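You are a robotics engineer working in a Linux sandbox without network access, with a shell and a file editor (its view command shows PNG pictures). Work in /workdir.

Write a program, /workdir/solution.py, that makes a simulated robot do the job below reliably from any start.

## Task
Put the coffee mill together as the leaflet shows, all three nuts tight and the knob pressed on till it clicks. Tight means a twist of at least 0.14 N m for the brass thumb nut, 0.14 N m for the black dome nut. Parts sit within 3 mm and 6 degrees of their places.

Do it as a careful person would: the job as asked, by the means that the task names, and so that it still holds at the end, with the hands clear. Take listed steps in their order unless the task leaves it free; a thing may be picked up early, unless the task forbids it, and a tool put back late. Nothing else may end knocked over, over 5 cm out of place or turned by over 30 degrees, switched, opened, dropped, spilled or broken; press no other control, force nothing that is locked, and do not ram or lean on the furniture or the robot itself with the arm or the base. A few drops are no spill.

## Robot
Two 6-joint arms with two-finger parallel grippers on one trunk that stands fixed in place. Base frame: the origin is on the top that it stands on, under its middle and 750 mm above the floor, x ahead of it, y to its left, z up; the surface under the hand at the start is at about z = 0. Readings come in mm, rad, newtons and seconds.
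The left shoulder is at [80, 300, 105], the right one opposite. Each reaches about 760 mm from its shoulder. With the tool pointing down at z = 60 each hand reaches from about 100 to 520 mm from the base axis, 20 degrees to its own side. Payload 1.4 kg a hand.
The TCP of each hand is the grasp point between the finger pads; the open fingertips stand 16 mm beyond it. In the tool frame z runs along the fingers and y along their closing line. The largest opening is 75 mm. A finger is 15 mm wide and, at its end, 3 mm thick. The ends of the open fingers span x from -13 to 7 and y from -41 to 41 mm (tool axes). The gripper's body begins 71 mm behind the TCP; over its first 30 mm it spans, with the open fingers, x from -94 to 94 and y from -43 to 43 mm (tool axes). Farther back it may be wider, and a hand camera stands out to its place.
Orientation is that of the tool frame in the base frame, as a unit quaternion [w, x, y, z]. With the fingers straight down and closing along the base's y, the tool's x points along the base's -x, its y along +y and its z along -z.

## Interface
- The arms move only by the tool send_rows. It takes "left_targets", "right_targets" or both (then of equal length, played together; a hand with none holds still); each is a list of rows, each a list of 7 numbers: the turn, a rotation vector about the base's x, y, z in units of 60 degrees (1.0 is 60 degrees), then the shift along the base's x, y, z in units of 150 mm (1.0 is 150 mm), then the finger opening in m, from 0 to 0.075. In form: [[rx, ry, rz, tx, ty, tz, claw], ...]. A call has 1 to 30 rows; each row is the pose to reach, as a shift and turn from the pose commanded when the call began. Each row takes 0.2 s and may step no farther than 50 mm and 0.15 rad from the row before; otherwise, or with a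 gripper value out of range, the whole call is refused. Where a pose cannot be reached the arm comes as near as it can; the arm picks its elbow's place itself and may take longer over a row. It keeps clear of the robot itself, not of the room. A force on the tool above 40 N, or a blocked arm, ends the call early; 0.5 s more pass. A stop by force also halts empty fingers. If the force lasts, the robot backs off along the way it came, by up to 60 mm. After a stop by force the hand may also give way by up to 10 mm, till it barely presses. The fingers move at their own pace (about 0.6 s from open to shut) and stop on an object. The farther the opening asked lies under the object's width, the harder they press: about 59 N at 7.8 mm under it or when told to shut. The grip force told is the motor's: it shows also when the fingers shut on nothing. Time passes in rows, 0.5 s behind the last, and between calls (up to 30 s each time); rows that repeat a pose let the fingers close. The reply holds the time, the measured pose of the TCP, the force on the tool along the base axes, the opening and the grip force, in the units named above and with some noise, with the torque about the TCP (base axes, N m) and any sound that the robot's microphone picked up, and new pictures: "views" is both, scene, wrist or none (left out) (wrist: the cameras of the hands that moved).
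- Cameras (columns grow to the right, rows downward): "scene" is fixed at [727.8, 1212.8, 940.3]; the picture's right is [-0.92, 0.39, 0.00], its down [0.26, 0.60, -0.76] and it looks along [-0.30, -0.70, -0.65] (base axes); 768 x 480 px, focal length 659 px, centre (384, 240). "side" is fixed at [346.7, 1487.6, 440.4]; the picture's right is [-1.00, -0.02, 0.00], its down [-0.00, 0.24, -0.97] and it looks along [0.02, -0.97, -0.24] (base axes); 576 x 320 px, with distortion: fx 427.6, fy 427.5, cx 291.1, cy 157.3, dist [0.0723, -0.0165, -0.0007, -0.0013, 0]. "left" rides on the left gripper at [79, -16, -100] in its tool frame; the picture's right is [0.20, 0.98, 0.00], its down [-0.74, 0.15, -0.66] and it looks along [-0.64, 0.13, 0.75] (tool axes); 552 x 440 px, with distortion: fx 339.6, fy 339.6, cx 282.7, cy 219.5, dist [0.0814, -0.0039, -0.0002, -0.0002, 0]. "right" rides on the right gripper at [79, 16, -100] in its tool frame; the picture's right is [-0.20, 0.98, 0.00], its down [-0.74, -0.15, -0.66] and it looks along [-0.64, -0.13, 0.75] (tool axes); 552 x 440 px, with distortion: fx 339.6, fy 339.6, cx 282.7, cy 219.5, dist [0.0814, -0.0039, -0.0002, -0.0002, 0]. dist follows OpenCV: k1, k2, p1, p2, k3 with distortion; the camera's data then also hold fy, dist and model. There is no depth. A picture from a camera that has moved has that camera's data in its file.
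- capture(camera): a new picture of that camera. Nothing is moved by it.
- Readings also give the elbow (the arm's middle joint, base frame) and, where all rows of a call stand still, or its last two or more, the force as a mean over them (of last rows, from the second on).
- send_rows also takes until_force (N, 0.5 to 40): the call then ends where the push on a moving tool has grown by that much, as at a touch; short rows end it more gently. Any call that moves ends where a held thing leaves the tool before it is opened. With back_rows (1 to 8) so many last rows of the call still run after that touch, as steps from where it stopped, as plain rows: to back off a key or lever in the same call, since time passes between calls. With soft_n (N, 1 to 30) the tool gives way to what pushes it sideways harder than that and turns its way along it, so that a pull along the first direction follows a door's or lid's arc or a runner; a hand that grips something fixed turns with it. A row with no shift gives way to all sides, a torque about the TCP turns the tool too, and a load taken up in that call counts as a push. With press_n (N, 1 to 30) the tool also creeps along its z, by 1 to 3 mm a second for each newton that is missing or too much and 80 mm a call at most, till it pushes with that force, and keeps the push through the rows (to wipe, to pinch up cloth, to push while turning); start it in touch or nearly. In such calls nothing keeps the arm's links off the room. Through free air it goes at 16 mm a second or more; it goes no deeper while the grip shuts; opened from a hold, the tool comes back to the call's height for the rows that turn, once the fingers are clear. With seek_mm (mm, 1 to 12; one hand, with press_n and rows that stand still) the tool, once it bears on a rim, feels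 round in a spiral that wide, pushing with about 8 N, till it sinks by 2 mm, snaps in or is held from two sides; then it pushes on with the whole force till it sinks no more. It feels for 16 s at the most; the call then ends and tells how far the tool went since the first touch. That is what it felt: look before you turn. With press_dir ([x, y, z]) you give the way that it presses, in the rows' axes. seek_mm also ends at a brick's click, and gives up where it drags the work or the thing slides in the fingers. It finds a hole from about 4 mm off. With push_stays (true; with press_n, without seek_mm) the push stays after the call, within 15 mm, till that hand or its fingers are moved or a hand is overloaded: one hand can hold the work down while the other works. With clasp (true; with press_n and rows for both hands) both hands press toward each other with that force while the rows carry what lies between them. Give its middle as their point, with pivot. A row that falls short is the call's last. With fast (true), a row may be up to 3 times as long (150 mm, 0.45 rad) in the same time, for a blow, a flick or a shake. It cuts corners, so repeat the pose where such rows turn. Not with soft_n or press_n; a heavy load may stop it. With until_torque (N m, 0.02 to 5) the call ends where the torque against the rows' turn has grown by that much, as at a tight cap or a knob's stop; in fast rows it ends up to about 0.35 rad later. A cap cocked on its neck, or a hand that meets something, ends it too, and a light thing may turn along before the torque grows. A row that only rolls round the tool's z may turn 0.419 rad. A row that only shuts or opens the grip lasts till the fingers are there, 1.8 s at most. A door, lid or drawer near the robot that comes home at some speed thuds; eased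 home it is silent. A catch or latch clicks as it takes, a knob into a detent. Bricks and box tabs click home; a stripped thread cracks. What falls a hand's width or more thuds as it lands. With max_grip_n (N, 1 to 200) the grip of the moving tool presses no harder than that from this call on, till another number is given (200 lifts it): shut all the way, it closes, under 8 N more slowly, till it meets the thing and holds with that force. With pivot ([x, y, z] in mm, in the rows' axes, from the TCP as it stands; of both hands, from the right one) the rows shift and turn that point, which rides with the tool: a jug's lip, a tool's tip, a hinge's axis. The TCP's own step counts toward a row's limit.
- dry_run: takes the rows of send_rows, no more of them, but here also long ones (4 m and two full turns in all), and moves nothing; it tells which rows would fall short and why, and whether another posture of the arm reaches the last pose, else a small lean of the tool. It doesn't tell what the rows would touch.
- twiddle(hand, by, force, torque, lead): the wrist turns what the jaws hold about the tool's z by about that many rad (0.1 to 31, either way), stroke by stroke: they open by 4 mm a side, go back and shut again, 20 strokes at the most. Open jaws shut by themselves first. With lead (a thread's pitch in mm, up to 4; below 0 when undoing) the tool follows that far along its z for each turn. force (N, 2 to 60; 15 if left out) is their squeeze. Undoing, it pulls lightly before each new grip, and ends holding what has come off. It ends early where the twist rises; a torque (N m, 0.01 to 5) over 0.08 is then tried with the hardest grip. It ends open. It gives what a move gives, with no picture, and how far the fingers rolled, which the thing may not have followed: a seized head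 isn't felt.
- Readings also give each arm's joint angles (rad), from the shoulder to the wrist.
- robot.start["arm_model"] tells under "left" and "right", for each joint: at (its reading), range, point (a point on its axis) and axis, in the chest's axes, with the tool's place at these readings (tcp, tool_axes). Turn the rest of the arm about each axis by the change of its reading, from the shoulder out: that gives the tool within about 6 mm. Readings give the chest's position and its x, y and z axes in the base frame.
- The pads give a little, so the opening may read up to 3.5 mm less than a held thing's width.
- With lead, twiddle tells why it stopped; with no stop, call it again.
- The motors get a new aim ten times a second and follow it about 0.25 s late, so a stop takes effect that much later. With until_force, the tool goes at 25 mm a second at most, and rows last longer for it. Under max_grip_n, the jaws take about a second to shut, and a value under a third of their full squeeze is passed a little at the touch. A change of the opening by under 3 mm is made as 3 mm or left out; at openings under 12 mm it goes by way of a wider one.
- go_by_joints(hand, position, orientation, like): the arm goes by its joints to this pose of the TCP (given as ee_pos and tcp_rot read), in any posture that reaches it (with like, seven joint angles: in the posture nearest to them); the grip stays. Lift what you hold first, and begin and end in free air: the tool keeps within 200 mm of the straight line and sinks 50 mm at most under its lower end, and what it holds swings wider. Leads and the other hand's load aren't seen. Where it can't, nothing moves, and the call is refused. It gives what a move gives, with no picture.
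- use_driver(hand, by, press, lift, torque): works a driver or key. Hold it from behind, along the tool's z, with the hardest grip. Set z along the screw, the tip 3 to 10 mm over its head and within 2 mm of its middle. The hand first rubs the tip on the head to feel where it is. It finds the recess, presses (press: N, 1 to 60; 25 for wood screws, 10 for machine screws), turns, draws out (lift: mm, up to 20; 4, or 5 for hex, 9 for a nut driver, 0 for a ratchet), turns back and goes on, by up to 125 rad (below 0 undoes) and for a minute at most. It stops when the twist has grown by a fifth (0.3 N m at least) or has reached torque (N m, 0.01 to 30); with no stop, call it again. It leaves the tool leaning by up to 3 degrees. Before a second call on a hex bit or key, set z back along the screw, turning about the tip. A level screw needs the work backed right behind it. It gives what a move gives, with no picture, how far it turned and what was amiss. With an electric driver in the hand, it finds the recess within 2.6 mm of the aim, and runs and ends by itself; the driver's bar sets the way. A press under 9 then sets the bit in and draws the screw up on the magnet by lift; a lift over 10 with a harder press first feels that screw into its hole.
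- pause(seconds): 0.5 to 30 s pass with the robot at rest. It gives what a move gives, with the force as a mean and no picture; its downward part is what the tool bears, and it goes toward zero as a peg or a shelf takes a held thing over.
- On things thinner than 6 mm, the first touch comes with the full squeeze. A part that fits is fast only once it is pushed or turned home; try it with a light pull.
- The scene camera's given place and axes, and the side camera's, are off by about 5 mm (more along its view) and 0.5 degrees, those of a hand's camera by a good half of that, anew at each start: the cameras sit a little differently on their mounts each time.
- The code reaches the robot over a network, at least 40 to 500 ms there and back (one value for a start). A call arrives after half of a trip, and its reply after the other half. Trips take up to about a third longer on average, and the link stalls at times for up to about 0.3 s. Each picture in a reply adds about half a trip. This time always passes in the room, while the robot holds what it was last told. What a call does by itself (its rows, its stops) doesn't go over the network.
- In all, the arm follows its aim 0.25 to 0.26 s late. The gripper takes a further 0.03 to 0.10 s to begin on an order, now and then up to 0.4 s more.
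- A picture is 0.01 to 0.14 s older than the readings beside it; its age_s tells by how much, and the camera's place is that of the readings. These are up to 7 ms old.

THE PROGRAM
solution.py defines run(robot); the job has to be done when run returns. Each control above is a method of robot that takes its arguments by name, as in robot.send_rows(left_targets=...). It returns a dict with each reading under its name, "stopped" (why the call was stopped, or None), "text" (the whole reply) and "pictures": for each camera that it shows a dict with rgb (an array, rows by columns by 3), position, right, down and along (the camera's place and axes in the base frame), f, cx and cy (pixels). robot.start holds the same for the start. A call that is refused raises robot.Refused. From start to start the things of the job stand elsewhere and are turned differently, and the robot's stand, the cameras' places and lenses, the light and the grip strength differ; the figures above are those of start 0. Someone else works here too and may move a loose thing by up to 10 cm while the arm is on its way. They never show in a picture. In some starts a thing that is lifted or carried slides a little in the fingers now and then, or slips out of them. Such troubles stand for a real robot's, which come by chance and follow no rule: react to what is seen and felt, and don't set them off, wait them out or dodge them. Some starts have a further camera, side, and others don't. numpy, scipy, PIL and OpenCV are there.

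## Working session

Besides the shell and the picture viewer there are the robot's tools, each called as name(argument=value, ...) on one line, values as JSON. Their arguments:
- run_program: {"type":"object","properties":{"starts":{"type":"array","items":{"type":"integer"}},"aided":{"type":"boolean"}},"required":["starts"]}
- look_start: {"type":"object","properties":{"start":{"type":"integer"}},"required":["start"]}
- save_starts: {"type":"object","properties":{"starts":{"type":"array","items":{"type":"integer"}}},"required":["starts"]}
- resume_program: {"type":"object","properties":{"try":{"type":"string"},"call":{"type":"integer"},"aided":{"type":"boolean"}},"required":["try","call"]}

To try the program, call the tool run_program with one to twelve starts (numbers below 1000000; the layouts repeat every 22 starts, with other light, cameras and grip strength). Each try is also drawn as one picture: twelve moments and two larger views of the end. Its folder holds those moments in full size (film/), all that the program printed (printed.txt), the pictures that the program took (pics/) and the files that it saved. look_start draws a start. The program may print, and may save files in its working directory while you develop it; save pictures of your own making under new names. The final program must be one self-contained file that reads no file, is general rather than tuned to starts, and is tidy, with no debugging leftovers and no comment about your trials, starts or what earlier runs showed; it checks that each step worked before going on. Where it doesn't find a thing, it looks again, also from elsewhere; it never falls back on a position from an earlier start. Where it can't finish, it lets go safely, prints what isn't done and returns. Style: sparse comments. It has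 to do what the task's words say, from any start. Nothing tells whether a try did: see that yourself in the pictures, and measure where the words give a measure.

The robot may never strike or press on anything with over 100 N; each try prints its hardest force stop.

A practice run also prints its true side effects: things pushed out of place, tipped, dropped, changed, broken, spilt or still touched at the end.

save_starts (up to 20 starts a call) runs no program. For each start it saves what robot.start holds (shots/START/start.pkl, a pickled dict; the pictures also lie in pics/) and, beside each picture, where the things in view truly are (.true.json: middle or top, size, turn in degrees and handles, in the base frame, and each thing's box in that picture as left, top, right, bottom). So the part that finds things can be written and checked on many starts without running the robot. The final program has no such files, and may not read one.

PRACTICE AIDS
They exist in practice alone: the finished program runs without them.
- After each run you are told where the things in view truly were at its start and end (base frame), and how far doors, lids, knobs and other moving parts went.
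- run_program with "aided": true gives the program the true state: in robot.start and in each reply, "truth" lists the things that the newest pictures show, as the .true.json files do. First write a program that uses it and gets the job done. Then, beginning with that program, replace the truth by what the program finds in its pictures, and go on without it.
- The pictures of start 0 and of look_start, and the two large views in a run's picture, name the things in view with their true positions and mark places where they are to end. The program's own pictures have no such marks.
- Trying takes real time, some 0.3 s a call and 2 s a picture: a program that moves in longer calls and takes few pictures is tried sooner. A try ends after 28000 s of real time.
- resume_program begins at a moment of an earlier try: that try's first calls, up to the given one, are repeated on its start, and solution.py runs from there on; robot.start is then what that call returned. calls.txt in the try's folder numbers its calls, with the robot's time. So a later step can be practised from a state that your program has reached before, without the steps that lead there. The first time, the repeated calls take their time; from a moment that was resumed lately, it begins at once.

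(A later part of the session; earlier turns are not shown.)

```bash
cd /workdir; sed -n 264,295p src/75_planning.py; cat src/80_handling.py
```

```text
                    promise = np.minimum(promise, (self.ease(arm, thing, ways, grips=grips) + then[grips]).min(1))
            cost = cost[gap > 12] + np.minimum(promise, 15) + 0.3 * world.rng.random(len(ways))
            cost[np.abs(ways[:, 0] - thing.T)[:, :3].reshape(-1, 12) @ np.tile((20, 20, 20, 1), 3) < 60] += 15
            best = np.argsort(cost)[:1200]
            goals, extra = goals + list(ways[best, 0]), extra + list(cost[best])
        return self.relay(thing, np.array(goals), np.array(extra)) if goals else None

    def relay(self, thing, goals, extra):
        """The cheapest move to one of the goals; where it leaves the thing lying, best so that there is a way on."""
        first, was = None, (thing.parent, thing.node.T)
        ways, up = np.stack([goals, lifted(goals, RISE)], 1), goals[:, 2, 2] > 0.9
        for _ in range(12):
            move = self.choose(thing, goals, ways, extra)
            first = first or move
            if not move or move.goal[2, 2] > 0.9:
                return move or first
            thing.parent, thing.node.T = None, move.goal
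            onward = self.to_seat(thing) or up.any() and self.choose(thing, goals[up], ways[up], extra[up])
            thing.parent, thing.node.T = was
            if onward:
                return move
            extra = extra + 5 * (np.linalg.norm((goals - move.goal)[:, :3, 2:] * (150, 1), axis=(1, 2)) < 80)
        return first

    def loose(self):
        return [t for t in self.world.things.values() if t.known and t.name in SEATS and not t.parent]

    def can_take(self, thing, skip):
        return any(arm.allowed(path[::-1], self.holds[thing.kind][grip].opening) for arm in self.world.arms
                   for grip, (_, path) in self.takes(arm, thing, skip, 12).items())

    def to_clear(self, thing, possible):
# ---------------------------------------------------------------- fitting a held part

SPOTS = np.array([(x, y) for x in np.arange(-4, 4.1, 0.25) for y in np.arange(-4, 4.1, 0.25)])


class Fitting:
    """A held part on its way to its seat. Heights and offsets count from the seat, in its frame."""

    def __init__(self, world, move, seat=None):
        self.world, self.arm, self.thing, self.goal = world, move.arm, move.thing, move.goal
        self.seat = seat or SEATS[self.thing.name]
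        self.parent, self.depth = world[self.seat.parent], 9.0 if self.seat.level else 4.5
        self.spot, self.turn, self.doubt, self.drift = vec(*self.seat.spot), 0.0, 1.0, np.zeros(2)
        self.swings, self.misses = self.parent.name == "crank", []

    def offset(self):
        return twist(self.parent.T @ self.goal @ self.seat.frame, self.thing.T @ self.seat.frame)

    def tool_at(self, height, spot=None, turn=0.0):
        place = flat(*(self.spot if spot is None else spot), self.turn + turn, height)
        return self.parent.T @ self.goal @ self.seat.frame @ place @ inv(self.thing.node.T @ self.seat.frame)

    def joints(self, height, spot=None, rise=0.0, turn=0.0):
        q = self.arm.nearest(lifted(self.tool_at(height, spot, turn), rise), 10 if height > self.seat.clear else 5)
        if q is None:
            raise Stuck(f"the {self.thing.name} cannot be brought to its place")
        return q

    def look(self, keenly=False, across=False, touch=None):
        """Refine where the part and its seat are, also by the height of a touch. Gives whether each showed."""
        world, before, seen = self.world, self.offset()[:2], None
        if self.swings:
            world.belief.loosen(self.parent.node, spread(0, (0, 0, 2)))
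        if across:
            point = apply(self.thing.T @ self.seat.frame, -2 * UP)
            seen = True, world.watch_across(self.arm, self.parent, point)
        else:
            seen = world.watch(self.arm, self.parent, keenly or self.swings)
        if touch is not None and -0.7 * self.depth < self.offset()[2] - touch < 3:
            U = (self.parent.tool() @ (self.goal @ self.seat.frame)).inverse() @ self.thing.tool() @ self.seat.frame
            world.belief.tell(U, pose(U.T[:3, 3] * (1, 1, 0) + touch * UP, U.T[:3, :3]), (FREE, FREE, 0.5), FREE)
        self.misses = [spot + self.offset()[:2] - before for spot in self.misses]
        return seen

    def sink(self, height):
        """Aim the part at a height. Gives the height that it comes to."""
        now = self.offset()[2]
        self.arm.follow([self.joints(h) for h in np.linspace(now, height, 2 + int(abs(now - height) / 5))[1:]], 6)
        return self.offset()[2]

    def peck(self, gate):
        """Try the likeliest spots on a rim in turn till the part sinks."""
        centre, play = vec(*self.seat.spot), self.seat.play
        spots = SPOTS * (1, 0.3 if self.seat.level else 1) + centre
        prior, near = (1 + np.sum(SPOTS ** 2, 1) / (4 * self.doubt ** 2)) ** -3, cdist(spots, spots) < play + 0.3
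        for n in range(7):
            if self.swings and n:
                self.look()
            self.misses.append(self.offset()[:2])
            chance = prior * np.prod(1 - 0.8 * np.exp(-(cdist(spots, self.misses) / play) ** 4), 1)
            spot = spots[np.argmax(near @ chance)]
            path = [self.joints(gate + h * self.depth, spot - self.drift) for h in (0.55, 0.55, -0.2, -1)]
            self.arm.follow([self.joints(gate + 0.55 * self.depth, self.offset()[:2])] + path)
            offset = self.offset()
            self.drift += 0.4 * (offset[:2] - spot)
            if offset[2] < gate - 0.4 * self.depth:
                self.spot = offset[:2]
                return True
        return False

    def rub(self, gate):
        """Slide and twirl a part that is already caught on the spindle to and fro, under a light push."""
        arm, point = self.arm, self.thing.node.T[:3, 3]
        twirl = (11 if self.thing.name == "crank" else 3) * DEG
        for way in self.world.rng.uniform(0, PI) + vec(0, 1.9, 0.9, 2.6, 1.4):
            spot, rows = self.offset()[:2], []
            for push, turn in zip((1, 1, 0, -0.4, -0.7, -1, -1, 0, 0.4, 0.7, 1, 0), (1, 1, 0, -1, -1, 0) * 2):
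                q = self.joints(gate - 0.3, spot, turn=turn * twirl)
                rows.append(q + arm.yielded(q, 3 * push * rz(way)[:, 0] - 2 * UP, point))
            arm.play(rows)
            if self.offset()[2] < gate - 1.6:
                self.spot = self.offset()[:2] / 2
                return True
        return False

    def pass_gate(self, gate):
        arm, above, self.misses = self.arm, gate + 0.7 * self.depth, []
        caught = self.seat.parent == "spindle" and gate < self.seat.gates[0]
        if self.offset()[2] > above + 2:
            arm.line(self.tool_at(above), 10)
            self.look()
        square = caught and self.thing.name == "crank"
        for n, self.turn in enumerate(vec(*(0, 25, -25, 0, 45) if square else (0, 0, 1, -1, 0)) * DEG + self.turn):
            if self.offset()[2] > gate + 1:
                arm.settle(self.tool_at(min(above, self.offset()[2])), 0.6,
                           (self.thing.node.T @ self.seat.frame)[:3, 3], counts=(1, 1, 1 if self.seat.level else 0.2))
            if self.sink(gate - self.depth) < gate - 0.45 * self.depth:
                return True
            self.look(touch=gate)
            if self.offset()[2] < gate - 0.7 * self.depth:
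                return True
            if caught and self.rub(gate) or not square and self.peck(gate):
                return True
            self.doubt *= 1.2
            arm.follow([self.joints(above, self.offset()[:2])])
            self.look(across=n % 2 == 0 and n < 4 and not caught)
        return False

    def lower(self, wary=False):
        """Bring the part in as far as it goes by itself; if wary, after a look from the side."""
        seat, arm = self.seat, self.arm
        self.world.travel(arm, self.joints(seat.clear + 8, rise=RISE * seat.level))
        seen = self.look(keenly=True)
        if (wary or not all(seen)) and not self.look(across=True)[1] and not seen[1]:
            self.world.confirm(arm, self.parent)
        if seat.level:
            arm.line(self.tool_at(seat.clear + 10))
            self.look()
        if not all(map(self.pass_gate, seat.gates)):
            return False
        if seat.level:
            self.sink(seat.rest)
            arm.line(self.tool_at(seat.rest, (0, -1)), 6)
            return self.offset()[2] < seat.rest + 12
        sunk = any(self.sink(seat.rest - k * self.depth) < seat.rest + 2 for k in (0.9, 2))
        if self.swings:
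            self.look()
        return sunk and norm(self.offset()[:2]) < 5.5

    def withdraw(self):
        self.sink(self.seat.clear + 8)

    def press(self):
        """Push straight down, harder step by step, till the part clicks home."""
        arm, point, trim = self.arm, self.thing.node.T[:3, 3], np.zeros(6)
        self.spot = self.offset()[:2]
        for force in range(4, 37, 4):
            if self.snapped():
                break
            if self.offset()[2] < -6:
                self.withdraw()
                self.parent.lose(self.parent.middle)
                raise Stuck(f"the {self.thing.name} has missed its seat")
            q = self.joints(self.offset()[2])
            trim += 0.6 * (q - arm.q)
            arm.play([q + trim + arm.yielded(q, -force * UP, point)], 10)
        arm.play([arm.q], 12)

    def snapped(self):
        return "snap" in self.arm.heard or "click" in self.arm.heard


# ---------------------------------------------------------------- turning a nut

TWIST = 0.2
PITCH = 1.0


class Turning:
    """Strokes of a hand about a nut's axis. Turns count anticlockwise; a tightening stroke goes from hi to lo."""

    def __init__(self, world, thing, arm, G, stroke, post):
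        self.world, self.thing, self.arm, self.G, (self.hi, self.lo), self.post = world, thing, arm, G, stroke, post
        self.seat, self.width = SEATS[thing.name], HOLDS[thing.kind][0].width
        self.opening, self.at, self.height = self.width + 12, self.hi, 0.0
        self.place = np.add(self.seat.place, UP * POCKET * (thing.name == "dome"))

    def tool_at(self, turn, height=0.0):
        return self.world["body"].T @ pose(self.place + (max(self.height - 2, 0) + height) * UP, rz(turn)) @ self.G

    def arc(self, start, end, height=0.0, pace=0.25):
        turns = np.linspace(start, end, 1 + math.ceil(abs(end - start) / pace))[1:]
        path = [self.arm.nearest(self.tool_at(turn, height), 3) for turn in turns]
        if any(q is None for q in path):
            raise Stuck(f"the {self.thing.name} cannot be turned")
        return path

    def enter(self):
        arm, world = self.arm, self.world
        world.open(arm, self.opening)
        for within, height, self.at in itertools.product((0, 12), (34, 26), np.linspace(self.hi, self.lo, 6)):
            T = self.tool_at(self.at, height)
            q = arm.nearest(T, within) if within else arm.solve(T)
            if q is not None and world.room(arm, [q], self.opening) > 2:
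                break
        world.travel(arm, q)
        if not world.watch(arm, self.thing, True)[1]:
            world.confirm(arm, self.thing)
        self.height = np.clip(self.thing.node.T[2, 3] - self.seat.place[2], 0, self.seat.rest)
        arm.line(self.tool_at(self.at), within=12)
        world.watch(arm, self.thing)

    def grip(self, turn, force):
        """Go to a turn with open fingers and shut them on the nut; higher up if they catch what is under it."""
        arm = self.arm
        for _ in range(3):
            back = [arm.aim] + (self.arc(self.at, turn) or [arm.nearest(self.tool_at(turn), 20)])
            if not arm.send(back + back[-1:] * 2, [self.opening] * (len(back) + 1) + [0], fast=True, max_grip_n=force):
                raise Stuck(f"the {arm.name} hand is held up")
            self.at = turn
            if arm.width < self.width - 4:
                break
            if arm.width < self.width + 0.55:
                return
            self.height = max(self.height, 2) + 2
        self.thing.lose(self.thing.middle)
        raise Stuck(f"the fingers have lost the {self.thing.name}")

    def stroke(self, start, end, force, pace=0.25, torque=None):
        """Turn the nut from start to end with this grip. False if the twist stopped the hand."""
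        arm, middle = self.arm, (start + end) / 2
        self.grip(start, force)
        turn = self.arc(start, end, -1.0, pace)[:30]
        whole = arm.send(turn, fast=pace > 0.14, **({"until_torque": torque} if torque else {}))
        self.at = middle + rotvec(arm.T[:3, :3] @ self.tool_at(middle)[:3, :3].T)[2]
        self.height -= PITCH * (start - self.at) / (2 * PI)
        return whole or arm.width < self.width - 4

    def tighten(self):
        """Run the nut down in a light grip, then turn it slowly in a firm one till the twist keeps stopping it."""
        strokes, stops = math.ceil(8 * 2 * PI / (self.hi - self.lo)), 0
        for _ in range(strokes):
            if not self.stroke(self.hi, self.lo, 15, torque=0.1):
                break
        for _ in range(strokes + 8):
            stops = 0 if self.stroke(self.hi, self.lo, 200, 0.12, TWIST) else stops + 1
            if stops > 2 and self.hi - self.at < 70 * DEG:
                return True
        return False

    def turn_by(self, angle):
        for part in np.diff(np.linspace(0, angle, 1 + math.ceil(abs(angle) / (self.hi - self.lo)))):
            start = min(max(self.at, self.lo - min(part, 0)), self.hi - max(part, 0))
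            self.stroke(start, start + part, 27)
        self.arm.jaws(self.opening)

    def leave(self):
        self.arm.jaws(self.opening)
        self.world.rise(self.arm, 32)
```

```bash
cd /workdir; cat src/90_job.py
```

```text
# ---------------------------------------------------------------- the job

WEIGHT = 13.0
DROOP = turned(np.eye(4), vec(0, 12.5 * DEG, 0), vec(19.5, 0, 0))


class Job:
    def __init__(self, robot):
        self.world = World(robot)
        self.planner, self.finder, self.undo = Planner(self.world), Finder(self.world), {}
        self.troubles, self.surveyed, self.pointings = 0, False, 0

    # ------------------------------------------------------------ taking and putting down

    def grasp(self, move):
        """Shut the fingers on a thing as planned. False if it isn't where it was thought to be."""
        world, arm, thing, hold, G = self.world, move.arm, move.thing, move.hold, move.G
        was, rise = thing.T, self.planner.rise(thing)
        self.planner.tried.append(was @ G)
        world.open(arm, hold.opening + 4 * (hold.shut == 0))
        world.travel(arm, arm.nearest(lifted(was @ G, rise), 10))
        if not world.check(arm, thing) or norm(thing.middle - apply(was, thing.solid.middle)) > 15:
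            return False
        path, others = [arm.nearest(lifted(thing.T @ G, h), 2) for h in (15, 0)], world.obstacles(skip=[thing])
        if any(q is None for q in path) or world.room(arm, path, hold.opening, None, others, -2) < -2:
            return False
        arm.opening = hold.opening
        arm.line(lifted(thing.T @ G, min(rise, 22)))
        if not world.look(arm, thing)[thing]:
            world.rise(arm, rise)
            thing.lose(thing.middle)
            return False
        arm.line(lifted(thing.T @ G, 1), 6)
        world.look(arm, thing)
        arm.settle(thing.T @ G, 0.8)
        arm.jaws(hold.shut)
        if abs(arm.width + 1.5 * (1 if hold.shut == 0 else -1) - hold.width) < 4:
            return True
        self.planner.whim += 0.5
        arm.jaws(hold.opening)
        world.rise(arm, rise)
        return False

    def take(self, move):
        world, arm, thing, rise = self.world, move.arm, move.thing, self.planner.rise(move.thing)
        if not self.grasp(move):
            return False
        origin = self.undo[thing].goal if thing.on(world["body"]) and thing in self.undo else thing.T
        self.undo[thing] = Move(arm, thing, move.hold, move.G, thing.T if thing.name == "body" else origin)
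        world.attach(arm, thing, apply(move.G, PAD))
        start, arm.load, arm.heard = arm.T, WEIGHT * (thing.name == "body"), ""
        if not arm.line(lifted(start, rise), 8, 15):
            raise Stuck(f"the {thing.name} is held fast")
        world.watch(arm)
        return True

    def put(self, move):
        """Set the held thing down on the table at the move's goal."""
        world, arm, thing = self.world, move.arm, move.thing

        def tool(height):
            return lifted(move.goal @ inv(thing.node.T), height)

        if thing.name != "body":
            world.travel(arm, arm.nearest(tool(RISE), 15))
        world.look(arm, *world.near(move.goal[:3, 3]))
        arm.line(tool(8), 10, 15)
        for depth in (3, 8):
            arm.line(tool(-depth), 5, 10)
            if thing.T[2, 3] - move.goal[2, 3] > 1.5 - depth:
                break
        self.let_go(arm, move.hold.opening, None)
        world.rise(arm, RISE)
        world.check(arm, thing)

    def let_go(self, arm, opening, parent):
        thing, arm.held, arm.load = arm.held, None, 0.0
        arm.follow([arm.q], 8)
        if parent:
            thing.hang(parent, spread(1.0, 2.0))
        else:
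            thing.lay(thing.T, 2)
        arm.jaws(opening)

    def shift(self, move):
        if self.take(move):
            self.put(move)

    def fetch(self, thing):
        """Get a part into a hand that can fit it; it may have to be brought nearer, turned or freed first."""
        for _ in range(10):
            self.finder.find_lost()
            move = self.planner.to_seat(thing)
            if move and self.take(move):
                return move
            if not move:
                self.rearrange(thing)
        raise Stuck(f"the {thing.name} could not be taken")

    def rearrange(self, thing):
        planner = self.planner
        move = planner.to_spot(thing) or planner.to_clear(thing, planner.can_take)
        if move or not self.nudge(thing):
            move = move or planner.to_clear(thing, planner.nudging)
            if not move:
                thing.lose(thing.middle)
                raise Stuck(f"the {thing.name} is out of reach")
            self.shift(move)

    def nudge(self, thing):
        """Push or draw a thing over the table. False if there is no way to."""
        world, was, plan = self.world, thing.middle, self.planner.nudging(thing)
        if not plan:
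            return False
        arm, width, T, push = plan
        if not arm.held:
            world.open(arm, width)
        world.travel(arm, arm.nearest(lifted(T, RISE), 10))
        if world.check(arm, thing) and norm(thing.middle - was) < 15:
            T = shifted(T, (thing.middle - was) * (1, 1, 0))
            arm.line(lifted(T, RISE), within=12)
            arm.load = -1.5
            arm.line(T, 8, 12)
            arm.line(shifted(T, push), 7, 12)
            arm.load = 0.0
            world.rise(arm, RISE + 10)
            thing.lose(thing.middle + push / 2)
        return True

    def draw_in(self):
        """Use the spindle, while it is in the hand, as a hook for what lies beyond the fingers' reach."""
        planner = self.planner
        for _ in range(6):
            far = [t for t in planner.loose() if planner.remoteness(t.middle) > 690]
            far = [t for t in far if planner.remoteness(t.middle) > 735 or not planner.can_take(t, planner.loose())]
            if not any(map(self.nudge, far)):
                return
            self.finder.find_lost()

    # ------------------------------------------------------------ the steps

    def place_body(self, body):
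        planner = self.planner
        if any(t.parent is body for t in self.world.things.values()):
            planner.site, body.done = body.T, True
            return
        moved = np.array([planner.choose_site()])
        for _ in range(10):
            self.finder.find_lost()
            blockers = [thing for thing, blocks, _ in planner.in_the_way(planner.site[None], moved) if blocks[0]]
            if blockers:
                self.rearrange(blockers[0])
                continue
            if moved[0]:
                move = planner.to_site(planner.site)
                if not move:
                    break
                if not self.take(move):
                    continue
                move.arm.follow(move.path, 16)
                self.put(move)
                if not body.known or norm(twist(planner.site, body.T) * (1, 1, 1, 150, 150, 150)) > 30:
                    break
            planner.site, body.done = body.T, True
            return
        raise Stuck("the body could not be set in a good place")

    def insert(self, thing):
        """Fetch a part and bring it into its seat; it is still held."""
        move = self.fetch(thing)
        if thing.name == "spindle":
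            self.draw_in()
        for wary in (thing.name == "knob", True):
            fitting = Fitting(self.world, move)
            if fitting.lower(wary) or thing.name == "knob" and fitting.snapped():
                return move, fitting
            fitting.withdraw()
        self.planner.tried.append(fitting.tool_at(fitting.seat.rest))
        if thing.name == "drawer":
            self.surveyed = self.world["body"].done = False
        raise Stuck(f"the {thing.name} does not go in")

    def release(self, move, fitting, height):
        """Let go of a part, which then comes to rest at this height in its seat."""
        thing, seat = move.thing, fitting.seat
        place = move.goal @ seat.frame @ flat(0, 0, fitting.turn, height) @ inv(seat.frame)
        if thing.name == "crank":
            place = place @ DROOP
        self.let_go(move.arm, move.hold.opening, fitting.parent)
        thing.put(place, spread((0.6, 0.6, 0.4), (0.5, 0.5, 2)), fitting.parent, LOOSE.get(thing.name, spread(1.0, 2.0)))
        self.world.rise(move.arm, 28)
        self.world.watch(move.arm, fitting.parent)

    def seated(self, arm, thing):
        """Whether the camera shows a part in its seat; a crank that isn't screwed down yet droops."""
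        if not self.world.check(arm, thing):
            return False
        seat, T, droops = SEATS[thing.name], thing.node.T, thing.name == "crank"
        miss = seat.frame[:3, :3].T @ (T[:3, 3] - seat.place)
        return abs(miss[2] - 3.3 * droops) < 2.4 and norm(miss[:2]) < 2.8 and tilt_of(T) < (16 if droops else 4) * DEG

    def fit(self, thing):
        if thing.parent is self.world[SEATS[thing.name].parent]:
            arm = self.finder.approach(thing.middle, unit(thing.middle * (1, 1, 0)) - 1.5 * UP, 170, [thing])
            thing.done = bool(arm) and self.seated(arm, thing)
        if not thing.done:
            move, fitting = self.insert(thing)
            self.release(move, fitting, 0.0)
            thing.done = self.seated(move.arm, thing)

    def fit_drawer(self, drawer):
        world, seat = self.world, SEATS["drawer"]
        if drawer.parent is None:
            move, fitting = self.insert(drawer)
            self.release(move, fitting, fitting.offset()[2])
        for beyond in (12, 30, 55):
            if not drawer.known:
                return
            arm, poses = self.planner.pushing(drawer)
            world.open(arm, 0)
            world.travel(arm, arm.nearest(poses[0]))
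            if not world.check(arm, drawer):
                return
            arm, poses = self.planner.pushing(drawer, arm)
            arm.line(poses[1])
            arm.line(poses[2], 8)
            arm.play([arm.q + arm.yielded(arm.q, world["body"].T[:3, 1] * beyond / 3, (0, 0, 8))], 8)
            gap = (arm.T[:3, 3] - poses[2][:3, 3]) @ -world["body"].T[:3, 1]
            drawer.put(pose(np.add(seat.place, (0, -max(gap, 0), 0))), spread((1, 3, 0.3), 1), world["body"], spread(2, 2))
            arm.line(shifted(poses[2], world["body"].T[:3, 1] * -(max(gap, 0) + 10)), 10)
            world.rise(arm, RISE)
            world.watch(arm, world["body"])
            if self.seated(arm, drawer):
                drawer.done = True
                return

    def take_on(self, nut):
        """Bring open fingers down round a nut, ready to turn it."""
        world, dome = self.world, nut.name == "dome"
        obstacles = world.obstacles(skip=[nut, world["crank"]] if dome else [nut])
        crank = yaw_of(world["crank"].T) if dome and not nut.fast else None
        plan = self.planner.turning(nut, world["body"].T, obstacles, crank)
        if not plan:
            raise Stuck(f"there is no room to turn the {nut.name}")
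        turning = Turning(world, nut, *plan[1:])
        turning.enter()
        return turning

    def fit_nut(self, nut):
        """Screw a nut on. The spindle would spin with the dome nut, so the other hand bars the crank's way."""
        world, seat, crank = self.world, SEATS[nut.name], self.world["crank"]
        if nut.parent is None:
            move, fitting = self.insert(nut)
            self.release(move, fitting, seat.rest)
        turning = self.take_on(nut)
        helper = world.other(turning.arm)
        if turning.post:
            world.open(helper, 0)
            world.travel(helper, helper.nearest(turning.post[0]), False)
            world.watch(helper, world["hopper"])
            helper.line(turning.post[1])
            crank.lose(crank.middle)
        tight = turning.tighten()
        nut.put(pose(seat.place), spread((0.4, 0.4, 0.3), 0.5), nut.parent, spread((1, 1, 4), 2))
        turning.leave()
        if turning.post:
            helper.line(turning.post[0], 8, 20)
            world.park(helper)
        nut.fast = nut.done = self.seated(turning.arm, nut) and tight

    def swing_crank(self):
        """Turn the crank by its nut to where the leaflet has it."""
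        world, crank = self.world, self.world["crank"]
        for _ in range(3):
            if abs(self.crank_error()) < 6 * DEG:
                return
            turning = self.take_on(world["dome"])
            turn = self.crank_error()
            try:
                turning.turn_by(turn)
            finally:
                crank.lose(crank.middle)
            turning.leave()
            self.finder.find_lost()

    def fit_knob(self, knob):
        if knob.parent is None:
            self.swing_crank()
            move, fitting = self.insert(knob)
        else:
            move = self.grip([knob.T])
            move.goal, move.arm.heard = flat(*SEATS["knob"].place[:2], yaw_of(knob.node.T), SEATS["knob"].place[2]), ""
            self.world.attach(move.arm, knob, apply(move.G, PAD))
            fitting = Fitting(self.world, move)
        try:
            fitting.press()
        finally:
            knob.fast |= fitting.snapped()
            if move.arm.holds and (knob.fast or fitting.offset()[2] < fitting.seat.clear):
                self.release(move, fitting, 0.0 if knob.fast else fitting.offset()[2])
        knob.done = self.seated(move.arm, knob) and knob.fast

    def grip(self, way):
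        """Shut the fingers on the knob where it is, in a grip that can follow these poses."""
        ways = np.array([[way[-1], lifted(way[-1], 28)]])
        move = self.planner.choose(self.world["knob"], way[-1:], ways, np.zeros(1), SEATS["knob"])
        if not move or not self.grasp(move):
            raise Stuck("the knob could not be gripped")
        return move

    def crank_error(self):
        return wrap(yaw_of(self.world["body"].T) - yaw_of(self.world["crank"].T))

    def point_crank(self):
        """Lead the crank round by its knob, toward where the leaflet has it."""
        world, knob = self.world, self.world["knob"]
        turn, axis = np.clip(self.crank_error(), -30 * DEG, 30 * DEG), world["spindle"].T[:3, 3]
        way = [shifted(knob.T, apply(turned(np.eye(4), UP * a, axis), knob.middle) - knob.middle)
               for a in np.linspace(0, turn, 4)[1:]]
        move = self.grip(way)
        arm, G = move.arm, inv(knob.T) @ move.arm.T
        for T in way:
            arm.line(T @ G, 6)
        arm.settle(way[-1] @ G, 1.0, counts=(1, 1, 0))
        arm.jaws(move.hold.opening)
        world.spin(bearing(apply(arm.T @ inv(G), knob.solid.middle) - axis))
        world.rise(arm, 28)
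        world.check(arm, world["crank"])

    # ------------------------------------------------------------ the whole

    def put_back(self, move):
        if move.thing.name == "spindle" and tilt_of(move.goal) < 20 * DEG:
            move = Move(move.arm, move.thing, move.hold, move.G, inv(self.world["block"].T) @ move.goal)
            fitting = Fitting(self.world, move, STAND)
            fitting.lower()
            self.release(move, fitting, 0.0)
        else:
            self.put(move)

    def recover(self):
        """Empty the hands and take them out of the way."""
        world = self.world
        for arm in sorted(world.arms, key=lambda a: a.T[2, 3]):
            thing, arm.load = arm.held, WEIGHT * (arm.held is world["body"])
            if thing and not arm.holds:
                arm.held, arm.load = None, 0.0
                thing.lose(thing.middle)
            elif thing:
                world.rise(arm, 30)
                self.put_back(self.undo[thing])
            elif arm.width > 5 and arm.squeeze > 5:
                arm.jaws(arm.width + 12)
            if norm((arm.q - arm.rest) * LEVER) > 30:
                world.rise(arm, RISE)
        for arm in world.arms:
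            world.park(arm)

    def advance(self):
        """Do the first step that is still open. False if there is none."""
        world = self.world
        self.finder.find_lost()
        thing = next((world[name] for name in ("body", *SEATS) if not world[name].done), None)
        if thing:
            steps = {"body": self.place_body, "drawer": self.fit_drawer, "nut": self.fit_nut, "dome": self.fit_nut,
                     "knob": self.fit_knob}
            steps.get(thing.kind, self.fit)(thing)
            if not thing.done:
                raise Stuck(f"the {thing.name} is not in its place")
        elif abs(self.crank_error()) > (1.5 + self.pointings / 2) * DEG and self.pointings < 8:
            self.pointings += 1
            self.point_crank()
        else:
            return False
        return True

    def attempt(self, action):
        """Whether an action went through."""
        try:
            action()
            return True
        except (Stuck, self.world.robot.Refused) as trouble:
            print(trouble)
            return False

    def work(self):
        if any(arm.held for arm in self.world.arms):
            self.recover()
        if not self.surveyed:
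            self.finder.survey()
            self.surveyed = True
        while self.advance():
            self.troubles, self.planner.whim, self.planner.tried = 0, 0.0, []

    def run(self):
        for arm in self.world.arms:
            self.attempt(lambda: self.world.wake(arm))
        for _ in range(30):
            if self.attempt(self.work) or self.troubles > 6:
                break
            self.troubles += 1
            self.planner.whim += 0.5
            self.attempt(self.recover)
        for _ in range(3):
            if self.attempt(self.recover):
                break
        missing = [name for name in SEATS if not (self.world[name].done and self.world[name].known)]
        print("Not in place: " + ", ".join(missing) if missing else "The mill is put together.")


def run(robot):
    Job(robot).run()
```

```bash
cd /workdir; cat src/70_search.py src/78_finder.py
```

```text
# ---------------------------------------------------------------- finding things

GLARE = (-0.09, 0.03, 0.35)
TINTS = {  # how much greener, warmer and brighter than the table round it a thing looks
    "body": [(-0.08, 0.05, -0.15), (-0.07, 0.2, -0.55)],
    "drawer": [(-0.03, 0.48, 0.05), (-0.05, 0.35, -0.5)], "hopper": [(-0.11, 0.8, -0.7), (-0.09, 0.5, -0.4)],
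    "lid": [(-0.08, 0.7, -0.3), (-0.06, 0.45, 0.2), GLARE], "block": [(-0.03, 0.36, 0.22)],
    "spindle": [(-0.04, 0.05, -0.3), GLARE], "crank": [(-0.08, 0, 0), GLARE], "ring": [(-0.05, 0, -0.2), GLARE],
    "wheel": [(-0.08, 0.02, -0.25)], "knob": [(-0.11, 0.34, -0.52)], "dome": [(-0.07, 0, -0.5)],
    "nut": [(0.09, 0.55, -0.15), (0, 0.3, 0.3), GLARE]}
GREEN = 2.0
DRAWINGS = [(-162, 217), (-40, 42), (115, 48)]
BLANKS = [(-175, 258), (-100, 258), (-110, 170), (-105, 45), (25, 45), (-90, 75), (60, 45), (185, 25), (180, 80)]


class View:
    """A picture of a hand's camera or the scene camera, with where the robot was when it was taken."""

    def __init__(self, world, pic, arm=None):
        self.world, self.pic, self.arm, then = world, pic, arm, arm and arm.camera()
        self.source = (lambda: then) if arm else world.scene.value
        self.rigid = world.hands(self.camera, arm)
        self.robot = np.zeros(pic.size[::-1], np.uint8)
        columns = [(*a.base[:2, 3], z, 42) for a in world.arms for z in (0, 50, 100)]
        columns += [(0, 0, z, MAST) for z in (0, 40)] + [(*p, 25) for p in np.linspace(*MAST_LINE, 20)]
        for plate in (rounded(38, 103, 5) + a.base[:2, 3] - (5, 0) for a in world.arms):
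            self.cover(self.robot, apply(inv(self.camera), np.c_[plate, np.zeros(len(plate))]))
        for *p, radius in np.vstack([columns] + [outer_balls(a, a.q, a.width) for a in world.arms if a is not arm]):
            C = apply(inv(self.camera), p)
            if C[2] > 1.5 * radius:
                cv2.circle(self.robot, pic.project(C).astype(int).tolist(), int(radius * pic.focal[0] / C[2]), 1, -1)

    @property
    def camera(self):
        return self.source().T

    def screens(self, thing):
        return self.rigid + [(t.solid, inv(self.camera) @ t.T, 1.0) for t in self.world.things.values()
                             if t.known and not t.on(thing)]

    def cover(self, mask, P):
        if np.any(P[:, 2] > 25):
            cv2.fillConvexPoly(mask, cv2.convexHull(self.pic.project(P[P[:, 2] > 25]).astype(np.int32)), 1)

    def bare(self, thing):
        """Which pixels show neither the robot nor anything known."""
        taken = self.robot.copy()
        for solid, T, _ in self.screens(thing):
            self.cover(taken, apply(T, solid.shell))
        return 1 - cv2.dilate(taken, np.ones((3, 3)))

    def spots(self, thing, bare, centre, reach, count):
        """Places within reach of a centre where the table has a patch of a thing's size and tint."""
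        solid = thing.solid
        size = min(solid.hi[:2] - solid.lo[:2]) / 2
        fine = math.ceil(size / 15)
        n = math.ceil((reach + 2.5 * size) / (size / 4))
        ticks = (np.arange(-n * fine, n * fine) + 0.5) * size / 4 / fine
        level = np.full((len(ticks),) * 2, min(solid.middle[2] * 1.2, 1.3 * size))
        P = np.dstack([*np.meshgrid(centre[0] + ticks, centre[1] + ticks), level])
        C = apply(inv(self.camera), P)
        uv = self.pic.project(C)
        valid = self.pic.within(uv) & (C[..., 2] > 50) & (self.pic.sample(bare, uv) > 0)
        if valid.sum() < 10:
            return []
        patch = self.pic.sample(self.pic.tints, uv)
        green = np.percentile(patch[valid, 0], 75)
        patch[~valid] = np.median(patch[valid & (np.abs(patch[..., 0] - green) <= 1)], 0)
        patch, P = (cv2.resize(a, (2 * n, 2 * n), interpolation=cv2.INTER_AREA) for a in (patch, P))
        table = cv2.medianBlur(np.clip(patch * 8 + (128, 128, 0), 0, 255).astype(np.uint8), 21) / 8 - (16, 16, 0)
        change = cv2.GaussianBlur(patch - table, (0, 0), 2)
        scores = []
        for tint in TINTS[thing.kind] / TINT_SPREAD:
            along = change @ unit(tint)
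            aside = np.linalg.norm(change - along[..., None] * unit(tint), axis=2)
            scores.append(np.tanh(along / norm(tint)) - 0.5 * aside / norm(tint))
        score = np.max(scores, 0) - 0.2 * np.maximum(0.6 * green - table[..., 0], 0)
        score[np.linalg.norm(P[..., :2] - centre[:2], axis=2) > reach] = -1
        return [P[int(v) + n, int(u) + n, :2] for value, (u, v) in peaks(score, count, 4) if value > 0.1]

    def boards(self, easel, centre, reach, count):
        """The best fits of the leaflet: not green, with its dark drawings and with the table before it."""
        pic, back, ticks, starts = self.pic, inv(self.camera), np.arange(-reach, reach + 1, 10), []
        bare = self.bare(easel)
        grid = np.array([(centre[0] + x, centre[1] + y, 0) for x in ticks for y in ticks if math.hypot(x, y) < reach])
        probes = np.vstack([apply(BOARD, np.c_[DRAWINGS + BLANKS, np.zeros(12)]), [(x, -120, 0) for x in (-150, 0, 150)]])
        tints = np.where(bare[..., None] > 0, cv2.blur(pic.tints, (7, 7)), np.nan).astype(np.float32)
        P, along, maps = easel.solid.P[::4], easel.solid.T[::4], pic.edge_maps(3)
        for R in map(rz, np.arange(90) * 4 * DEG):
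            at = grid[unit(grid - self.world.left.base[:3, 3] * (1, 1, 0)) @ R[:, 1] > 0.5]
            if not len(at):
                continue
            uv = pic.project(apply(back, at[:, None] + probes @ R.T))
            green, _, light = np.where(pic.within(uv), np.moveaxis(pic.sample(tints, uv), 2, 0), np.nan)
            green = np.nan_to_num(np.tanh(green - GREEN))
            darker = np.nan_to_num(np.tanh(light[:, 3:12].reshape(-1, 3, 3) - light[:, :3, None] - 0.5)).mean((1, 2))
            look = darker + np.minimum(green[:, 12:].mean(1), 0.3) - np.maximum(green[:, 3:12].mean(1), -0.3)
            at, look = at[look > 0.4], look[look > 0.4]
            uv, ahead = (pic.project(apply(back, at[:, None] + Q @ R.T)) for Q in (P, P + along))
            bins = np.round(np.arctan2(*(ahead - uv)[..., ::-1].transpose(2, 0, 1)) * 12 / PI + 6).astype(int) % 12
            u, v = np.clip(uv.round().astype(int), 0, np.subtract(pic.size, 1)).transpose(2, 0, 1)
            score = np.mean(np.where(pic.within(uv) & (bare[v, u] > 0), maps[bins, v, u] / 127, 0.15), 1) + 0.3 * look
            starts += [(score[k], look[k], back @ pose(at[k], R)) for k in np.argsort(-score)[:2]]
        fits = []
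        for _, look, T in sorted(starts, key=lambda s: -s[0])[:count]:
            fits.append(self.refine(easel, T, self.screens(easel), 4))
            fits[-1].worth += 0.5 * (look - 1.2)
        return sorted(fits, key=lambda f: -f.worth)

    def refine(self, thing, T, screens, width):
        A, solid = adjoint(inv(T)), thing.solid
        cov = A @ self.world.belief.spread(self.source()) @ A.T + solid.sliding(self.camera @ T, 30, 10)
        cov += spread(0.5, 0.5)
        fit = Fit(self.pic, solid, T, T, cov, screens, (width, 2.5, 1.5, 1.0))
        odd = surprise(cov, twist(T, fit.T), *fit.blunted()) if fit.shown else 0
        fit.place = self.camera @ fit.T
        fit.worth = fit.score / solid.crisp ** 0.5 - 0.07 * math.log1p(odd / 6) - 0.2 * max(0.8 - fit.part, 0)
        return fit

    def flaw(self, thing, T, bare):
        """How badly the colours inside and round an outline suit a thing that lies on the table."""
        pic, solid = self.pic, thing.solid
        uv = pic.project(apply(T, solid.hull))
        pad = 7 + 0.05 * np.ptp(uv, axis=0).max()
        uv = np.stack(np.meshgrid(*np.linspace(uv.min(0) - pad, uv.max(0) + pad, 30).T), -1).reshape(-1, 2)
        uv = uv[pic.within(uv) & (pic.sample(bare, uv) > 0)]
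        far = norm(apply(T, solid.middle))
        P, eye, pixel = apply(inv(T), pic.rays(uv) * (far + 2 * solid.radius)), inv(T)[:3, 3], far / pic.focal[0]
        inside, around = solid.hides(P, eye), solid.hides(P, eye, pad * pixel) & ~solid.hides(P, eye, 2.5 * pixel)
        if inside.sum() < 5 or around.sum() < 5:
            return 1.0
        slopes = [(pic.sample(pic.tone, uv[around] + d) - pic.sample(pic.tone, uv[around] - d)).mean(1) for d in np.eye(2)]
        busy = max(np.median(np.hypot(*slopes)) - 0.045, 0)
        inside, around = pic.sample(pic.tints, uv[inside]), pic.sample(pic.tints, uv[around])
        table = np.median(around, 0)
        miss = np.linalg.norm(np.median(inside, 0) - table - TINTS[thing.kind] / TINT_SPREAD, axis=1).min()
        mixed = np.mean((np.abs(around[:, 0] - table[0]) > 1.4) | (around[:, 1] > table[1] + 2))
        return 0.1 * max(miss - 1.3, 0) + 0.4 * mixed + 0.15 * max(GREEN - table[0], 0) + 2.5 * busy

    def examine(self, thing, spot, bare, attitudes, slide=0.6):
        """The best fit of a thing that lies in one of the attitudes near a spot of the table, or None."""
        pic, solid, camera, starts = self.pic, thing.solid, self.camera, []
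        back = inv(camera)
        middle = apply(back, (*spot, solid.middle[2]))
        pixels = solid.radius * pic.focal[0] / norm(middle)
        screens = [s for s in self.screens(thing) if overlaps(solid, pose(middle - solid.middle), *s[:2])]
        for R in attitudes:
            T = back @ solid.resting(*spot, R)
            line = Outline(pic, solid, T, screens, 120 if slide > 0.2 else 300)
            score = line.slide(T, int(4 + slide * pixels), min(5, 1 + int(slide * pixels / 18)))
            for value, shift in peaks(score, 2) if line.shown > 0.4 * line.whole else ():
                ray = camera[:3, :3] @ pic.rays(pic.project(apply(T, solid.middle)) + shift)
                drop = apply(camera @ T, solid.middle)[2] - camera[2, 3]
                starts.append((value, back @ solid.resting(*(camera[:3, 3] + ray * drop / ray[2])[:2], R)))
        starts = sorted(starts, key=lambda s: -s[0])[:min(6, 1 + len(attitudes))]
        fits = [self.refine(thing, T, screens, 2 + pixels / 25) for _, T in starts]
        fits = [fit for fit in fits if fit.part > 0.4]
        for fit in fits:
            lay = thing.hint is not None and thing.hint[2] < solid.radius
            tipped = lay and abs(tilt_of(fit.place) - tilt_of(thing.T)) > 25 * DEG
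            fit.worth -= self.flaw(thing, fit.T, bare) + 0.08 * tipped
            fit.spot = apply(fit.place, solid.middle)
        return best_of(fits)

    def sightings(self, thing, centre, reach, count):
        """The best fit at each of the likeliest spots, best first. Only what has been lost may have tipped over."""
        bare, solid = self.bare(thing), thing.solid
        stances = solid.stances[:1 if thing.hint is None else None]
        fits = (best_of(self.examine(thing, spot, bare, solid.attitudes(stance)) for stance in stances)
                for spot in self.spots(thing, bare, centre, reach, count))
        return sorted(filter(None, fits), key=lambda f: -f.worth)

    def closely(self, thing, spot, reach):
        """Sightings near a spot, each tried again in all its turns."""
        bare, solid = self.bare(thing), thing.solid
        fits = self.sightings(thing, spot, reach, 3) + [self.examine(thing, spot[:2], bare, solid.attitudes(solid.stances[0]))]
        found = []
        for fit in sorted(filter(None, fits), key=lambda f: -f.worth):
            if fit.worth > 0 and all(norm(fit.spot - other.spot) > 0.6 * solid.radius for other in found):
                attitudes = solid.attitudes(solid.level(fit.place))
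                found.append(best_of([fit, self.examine(thing, fit.spot[:2], bare, attitudes, 0.15)]))
        return found


def best_of(fits):
    return max(filter(None, fits), key=lambda f: f.worth, default=None)

# ---------------------------------------------------------------- looking for what is lost

SURE = 0.45
ON_BLOCK = spread((0.4, 0.4, 0.1), (0.5, 0.5, 3))
CLAMPED = spread(0.6, (1, 1, 5))
ASIDE = (1.1, -0.5), (-0.4, 0.8), (2.1, -1.6)
LOOKOUT = vec(0, -0.45, 1.62, 1.48, 0, 0)


class Finder:
    """Finds things in pictures of the whole table and makes sure of each from close by."""

    def __init__(self, world):
        self.world, self.tried, self.views, eye = world, [], [], world.scene.T
        self.centre = eye[:3, 3] - eye[:3, 2] * eye[2, 3] / eye[2, 2]

    def lost(self):
        return [t for t in self.world.things.values() if not t.known]

    def survey(self):
        self.find_lost()
        self.square(self.world["body"])
        self.face(self.world["body"])

    def find_lost(self):
        world, self.tried, self.views = self.world, [], []
        scenes, again = itertools.tee(self.scenes())
        if not world["easel"].known:
            self.find_easel(again)
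        for thing in self.lost():
            seats = [SEATS[thing.name]] * (8 if thing.done else 2) if thing.name in SEATS else []
            seats += [STAND] * (thing.name == "spindle")
            if thing.hint is not None and not thing.known and not any(self.in_seat(thing, seat) for seat in seats):
                self.inspect(thing, vec(*thing.hint[:2], thing.solid.middle[2]), 150, sides=3)
        for n, view in enumerate(itertools.chain(scenes, self.close_ups()) if self.lost() else ()):
            self.follow_up(view, n)
            if not self.lost():
                return
        if self.lost():
            raise Stuck("not found: " + ", ".join(t.name for t in self.lost()))

    def scenes(self):
        """The scene camera's pictures, with the arms swung aside in several ways."""
        world = self.world
        for swings in ASIDE:
            for arm, swing in zip(world.arms, swings):
                world.travel(arm, RAISED + (swing, 0, 0, 0, 0, 0), False)
            yield View(world, Picture(world.robot.capture(camera="scene")["pictures"]["scene"]))

    def lookouts(self):
        """Pictures all round from a hand that stays drawn in and aloft."""
        world, arm = self.world, self.world.left
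        for swing in (-0.4, -0.8, 0, 0.4, -1.2, 0.8):
            world.travel(arm, LOOKOUT + (swing, 0, 0, 0, 0, 0))
            yield View(world, world.snap(arm), arm)

    def close_ups(self):
        """The close pictures taken so far, then the table patch by patch."""
        world = self.world
        yield from self.views[:]
        patches = np.array([(x, y, 0) for x in range(-3, 4) for y in range(-3, 4)]) * 190 + self.centre
        near = next((t.hint for t in self.lost() if t.hint is not None), self.centre)
        for patch in sorted(patches[world.beyond_table(patches) < 170], key=lambda p: norm(p - near)):
            arm = self.approach(patch, -UP, 340, world.things.values())
            if arm:
                yield View(world, world.snap(arm), arm)

    def find_easel(self, scenes):
        """Find the leaflet, which stands high, before the hands reach out anywhere."""
        easel, found = self.world["easel"], []
        for view in itertools.chain(scenes, self.lookouts()):
            found += [(fit.worth, fit, view) for fit in view.boards(easel, self.centre, 560, 8)[:1]]
            if found and found[-1][0] > 0.8:
                break
        worth, fit, view = max(found, key=lambda f: f[0], default=(0, None, None))
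        if worth < 0.4:
            raise Stuck("not found: the leaflet")
        self.note(easel, fit, view.source())

    def follow_up(self, view, n):
        """Inspect the places where a picture seems to show lost things; the later it is, the less sure they may be."""
        world = self.world
        for thing in self.lost():
            if thing.known or thing.name == "spindle" and not world["block"].known:
                continue
            centre = world["body"].middle if world["body"].known else self.centre
            fits = view.sightings(thing, centre, 450 if thing.name == "body" else 680, 6)
            for fit in fits:
                fit.worth -= max(norm(fit.spot - centre) - 450, 0) / 1000
            for fit in sorted((f for f in fits if self.plausible(thing, f.spot)), key=lambda f: -f.worth)[:3]:
                if fit.worth > max(0.3 - 0.06 * n, 0.15) and not thing.known:
                    self.inspect(thing, fit.spot, 70, 2 * (fit.worth > SURE))
            if thing.known and not view.arm:
                world.measure(view.pic, view.source, thing)

    def vacant(self, thing, spot, others=None):
        return all(t.solid.distance(apply(inv(t.T), [spot]))[0] > 6 for t in others or self.world.things.values()
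                   if t.known and not t.on(thing))

    def plausible(self, thing, spot):
        """Whether a thing can lie at a spot: one that has been seen before is not far from the others."""
        return self.vacant(thing, spot) and (thing.hint is None or self.world.beyond_table(spot) < 170)

    def approach(self, point, wish, far, skip=()):
        """Bring a hand's camera before a point. Gives the arm, or None."""
        world = self.world
        for arm in sorted(world.arms, key=lambda a: norm(point - a.base[:3, 3]) - 250 * (a is world.left)):
            if norm(point - arm.base[:3, 3]) < 950:
                world.park(world.other(arm))
                q = world.vantage(arm, point, wish, far, skip)
                if q is not None:
                    world.travel(arm, q)
                    return arm
        return None

    def inspect(self, thing, spot, reach, again=0, sides=1):
        """Look at a place from close by and from several sides; more often while something like the thing shows."""
        if sum(other is thing and norm(spot - place) < 30 for other, place in self.tried) > again:
            return
        self.tried.append((thing, spot))
        start, slant = self.world.rng.uniform(0, 2 * PI), 0.4 if thing.hint is None else 0.9
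        skip = [t for t in self.world.things.values() if t.on(thing) or not self.vacant(thing, spot, [t])]
        for n in range(3 + sides):
            arm = self.approach(spot, rz(start + 2.4 * n) @ (slant, 0, -1), 150 + reach / 2 + thing.solid.radius, skip)
            fit = arm and self.recognise(arm, thing, spot, reach, SURE - 0.03 * min(n, 3))
            if fit and fit.worth > 0.18 + 0.05 * n:
                spot, reach = fit.spot, 70
            elif arm:
                sides -= 1
            if thing.known or not sides:
                return

    def recognise(self, arm, thing, spot, reach, sure):
        """Note the lost things that fit near a spot better than any like them. Gives the sought one's best fit."""
        world = self.world
        pic = world.snap(arm)
        for other in world.near(spot) + [world["easel"]]:
            world.measure(pic, arm.camera, other, arm)
        view, kinds = View(world, pic, arm), {}
        self.views += [view] * (len(self.views) < 12)
        for other in sorted(world.things.values(), key=lambda t: (t is not thing, t.known)):
            searched = other.hint is not None or other.name not in ("spindle", "easel")
            if other is thing or searched and not other.done and 0.45 < other.solid.radius / thing.solid.radius < 2.2:
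                kinds.setdefault(other.kind, other)
        fits, taken, rest = [(fit, t) for t in kinds.values() for fit in view.closely(t, spot, reach)], [], []
        for fit, other in sorted(fits, key=lambda f: -f[0].worth - 0.002 * f[1].solid.radius):
            if any(norm(fit.spot - p) < r for p, r in taken) or not self.plausible(other, fit.spot):
                continue
            if fit.worth > sure:
                taken.append((fit.spot, other.solid.radius))
                if not other.known:
                    self.note(other, fit, arm.camera())
                    if other.name == "block" and not world["spindle"].known:
                        self.mount_spindle(pic, arm)
            elif other is thing:
                rest.append(fit)
        return best_of(rest)

    def note(self, thing, fit, camera):
        if thing.name == "body" and thing.hint is not None:
            thing.lay(flat(*fit.place[:2, 3], yaw_of(thing.T) + wrap(yaw_of(fit.place) - yaw_of(thing.T), PI / 2)), 10)
        else:
            thing.lay(fit.place, 40)
            self.world.belief.update(camera.inverse() @ thing.tool(), fit.T, *fit.blunted())
        if thing.hint is None:
            self.world.mark_table()

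    def mount_spindle(self, pic, arm):
        spindle, block = self.world["spindle"], self.world["block"]
        spindle.put(pose(STAND.place), ON_BLOCK, block, ON_BLOCK)
        if not self.world.measure(pic, arm.camera, spindle, arm, need=0.45):
            spindle.lose(block.middle)

    def square(self, body):
        """Give the body a quarter turn in the belief if its studs and notches show better that way."""
        world, marks = self.world, []
        arm = self.approach(apply(body.T, PLATE * UP), -UP, 240, [body])
        pic = arm and world.snap(arm)
        fit = arm and world.sight(pic, arm, body)
        if not fit:
            body.lose(body.middle)
            body.hint = None
            raise Stuck("the body cannot be made out")
        for T in (fit.T, fit.T @ flat(0, 0, PI / 2)):
            line = Outline(pic, body.solid, T, world.screens(arm.camera().T, arm, body), 1500)
            inner = (line.P[:, 2] > POCKET) & (np.abs(line.P[:, :2]).max(1) < 58)
            marks.append(line.weight[inner] @ (line.equations(T, 1.5)[2][inner] - 0.35))
        if marks[1] > marks[0]:
            self.turn(body, PI / 2)

    def turn(self, body, angle):
        self.world.belief.assign(body.node, body.node.value() @ flat(0, 0, angle))
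        self.world.belief.loosen(body.node, ON_TABLE)

    def face(self, body):
        """Turn the body round in the belief if the wall with the dark opening proves to be the other one."""
        vote = 0.0
        for aside, side in itertools.product((0, 0.5, -0.5), (-1, 1)):
            out = rz(aside) @ body.T[:3, 1] * side
            arm = abs(vote) < 0.17 and self.approach(apply(body.T, (0, 75 * side, 35)), -out - 0.9 * UP, 230)
            vote += side * self.opening(arm, body, side) if arm else 0
        if not vote:
            raise Stuck("the body's front cannot be made out")
        if vote > 0:
            self.turn(body, PI)

    def opening(self, arm, body, side):
        """Above zero if a wall is darker between the jambs that the opening would have, else below."""
        world, pic = self.world, self.world.snap(arm)
        fit, camera = world.sight(pic, arm, body), arm.camera().T
        facing = fit and unit(inv(fit.T)[:3, 3] - (0, 65 * side, 35))[1] * side
        if not fit or facing < 0.32:
            return 0.0
        C = apply(fit.T, [(s * (x - inward), 65 * side, z) for inward in (0, 10.5) for s in (1, -1) for x in (50, 53)
                          for z in range(16, 49, 4)])
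        seen = pic.within(pic.project(C)) & ~blocked(apply(camera, C), camera[:3, 3], world.trunk())
        for solid, T, grow in world.screens(camera, arm, body):
            seen &= ~solid.hides(apply(inv(T), C), inv(T)[:3, 3], grow + 1)
        jamb, inner = pic.sample(pic.tone, pic.project(C)).mean(1).reshape(2, -1)
        darker = (jamb - inner)[seen.reshape(2, -1).all(0)]
        if len(darker) < 6:
            return 0.0
        return (np.clip(np.median(darker), 0, 0.35) - 0.1) * min(1, len(darker) / 16) * min(1, facing / 0.5)

    def in_seat(self, thing, seat):
        """Look for a part in a seat and on the way into it."""
        world, parent = self.world, self.world[seat.parent]
        if not parent.known or not parent.done and seat is not STAND:
            return False
        spot = apply(parent.T @ pose(seat.place), thing.solid.middle * (thing.name != "crank"))
        if norm((thing.hint - spot)[:2]) > 40 + thing.solid.radius:
            return False
        out = parent.T[:3, 1] if seat.level else rz(world.rng.uniform(0, 2 * PI))[:, 0]
        mill = [t for t in world.things.values() if t.on(parent.root) or t.on(thing)]
        arm = self.approach(spot, 0.6 * out - UP, 160 + 1.5 * thing.solid.radius, mill)
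        if not arm:
            return False
        pic, found, crank = world.snap(arm), [], thing.name == "crank"
        world.sight(pic, arm, parent.root)
        U, A, clamped = arm.camera().inverse() @ parent.tool(), adjoint(seat.frame), crank and world["dome"].fast
        loose = CLAMPED if clamped else A @ spread((1.5, 1.5, 6), (3, 3, 6)) @ A.T
        screens = world.screens(arm.camera().T, arm, thing)
        for height, turn in itertools.product(np.arange(0, 1 if clamped else seat.gates[0], 11), TURNS if crank else [0]):
            V = U @ (pose(seat.place) @ seat.frame @ flat(0, 0, turn, height) @ inv(seat.frame))
            fit = locate(pic, thing.solid, V.T, world.belief.spread(V) + loose, screens, world.rng)
            if fit and fit.part > 0.3 + 0.2 * crank and fit.score > (SEEN + 0.1) * thing.solid.crisp:
                found.append((fit.score - 0.004 * fit.surprise, inv(U.T) @ fit.T))
        if found:
            T = max(found, key=lambda f: f[0])[1]
            if clamped:
                thing.put(pose(seat.place, rz(yaw_of(T))), spread(0.4, (1, 1, 2)), parent, CLAMPED)
            else:
                thing.put(T, spread(1.0, 2.0), parent, LOOSE.get(thing.name, spread(1.0, 2.0)))
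        return bool(found)
```

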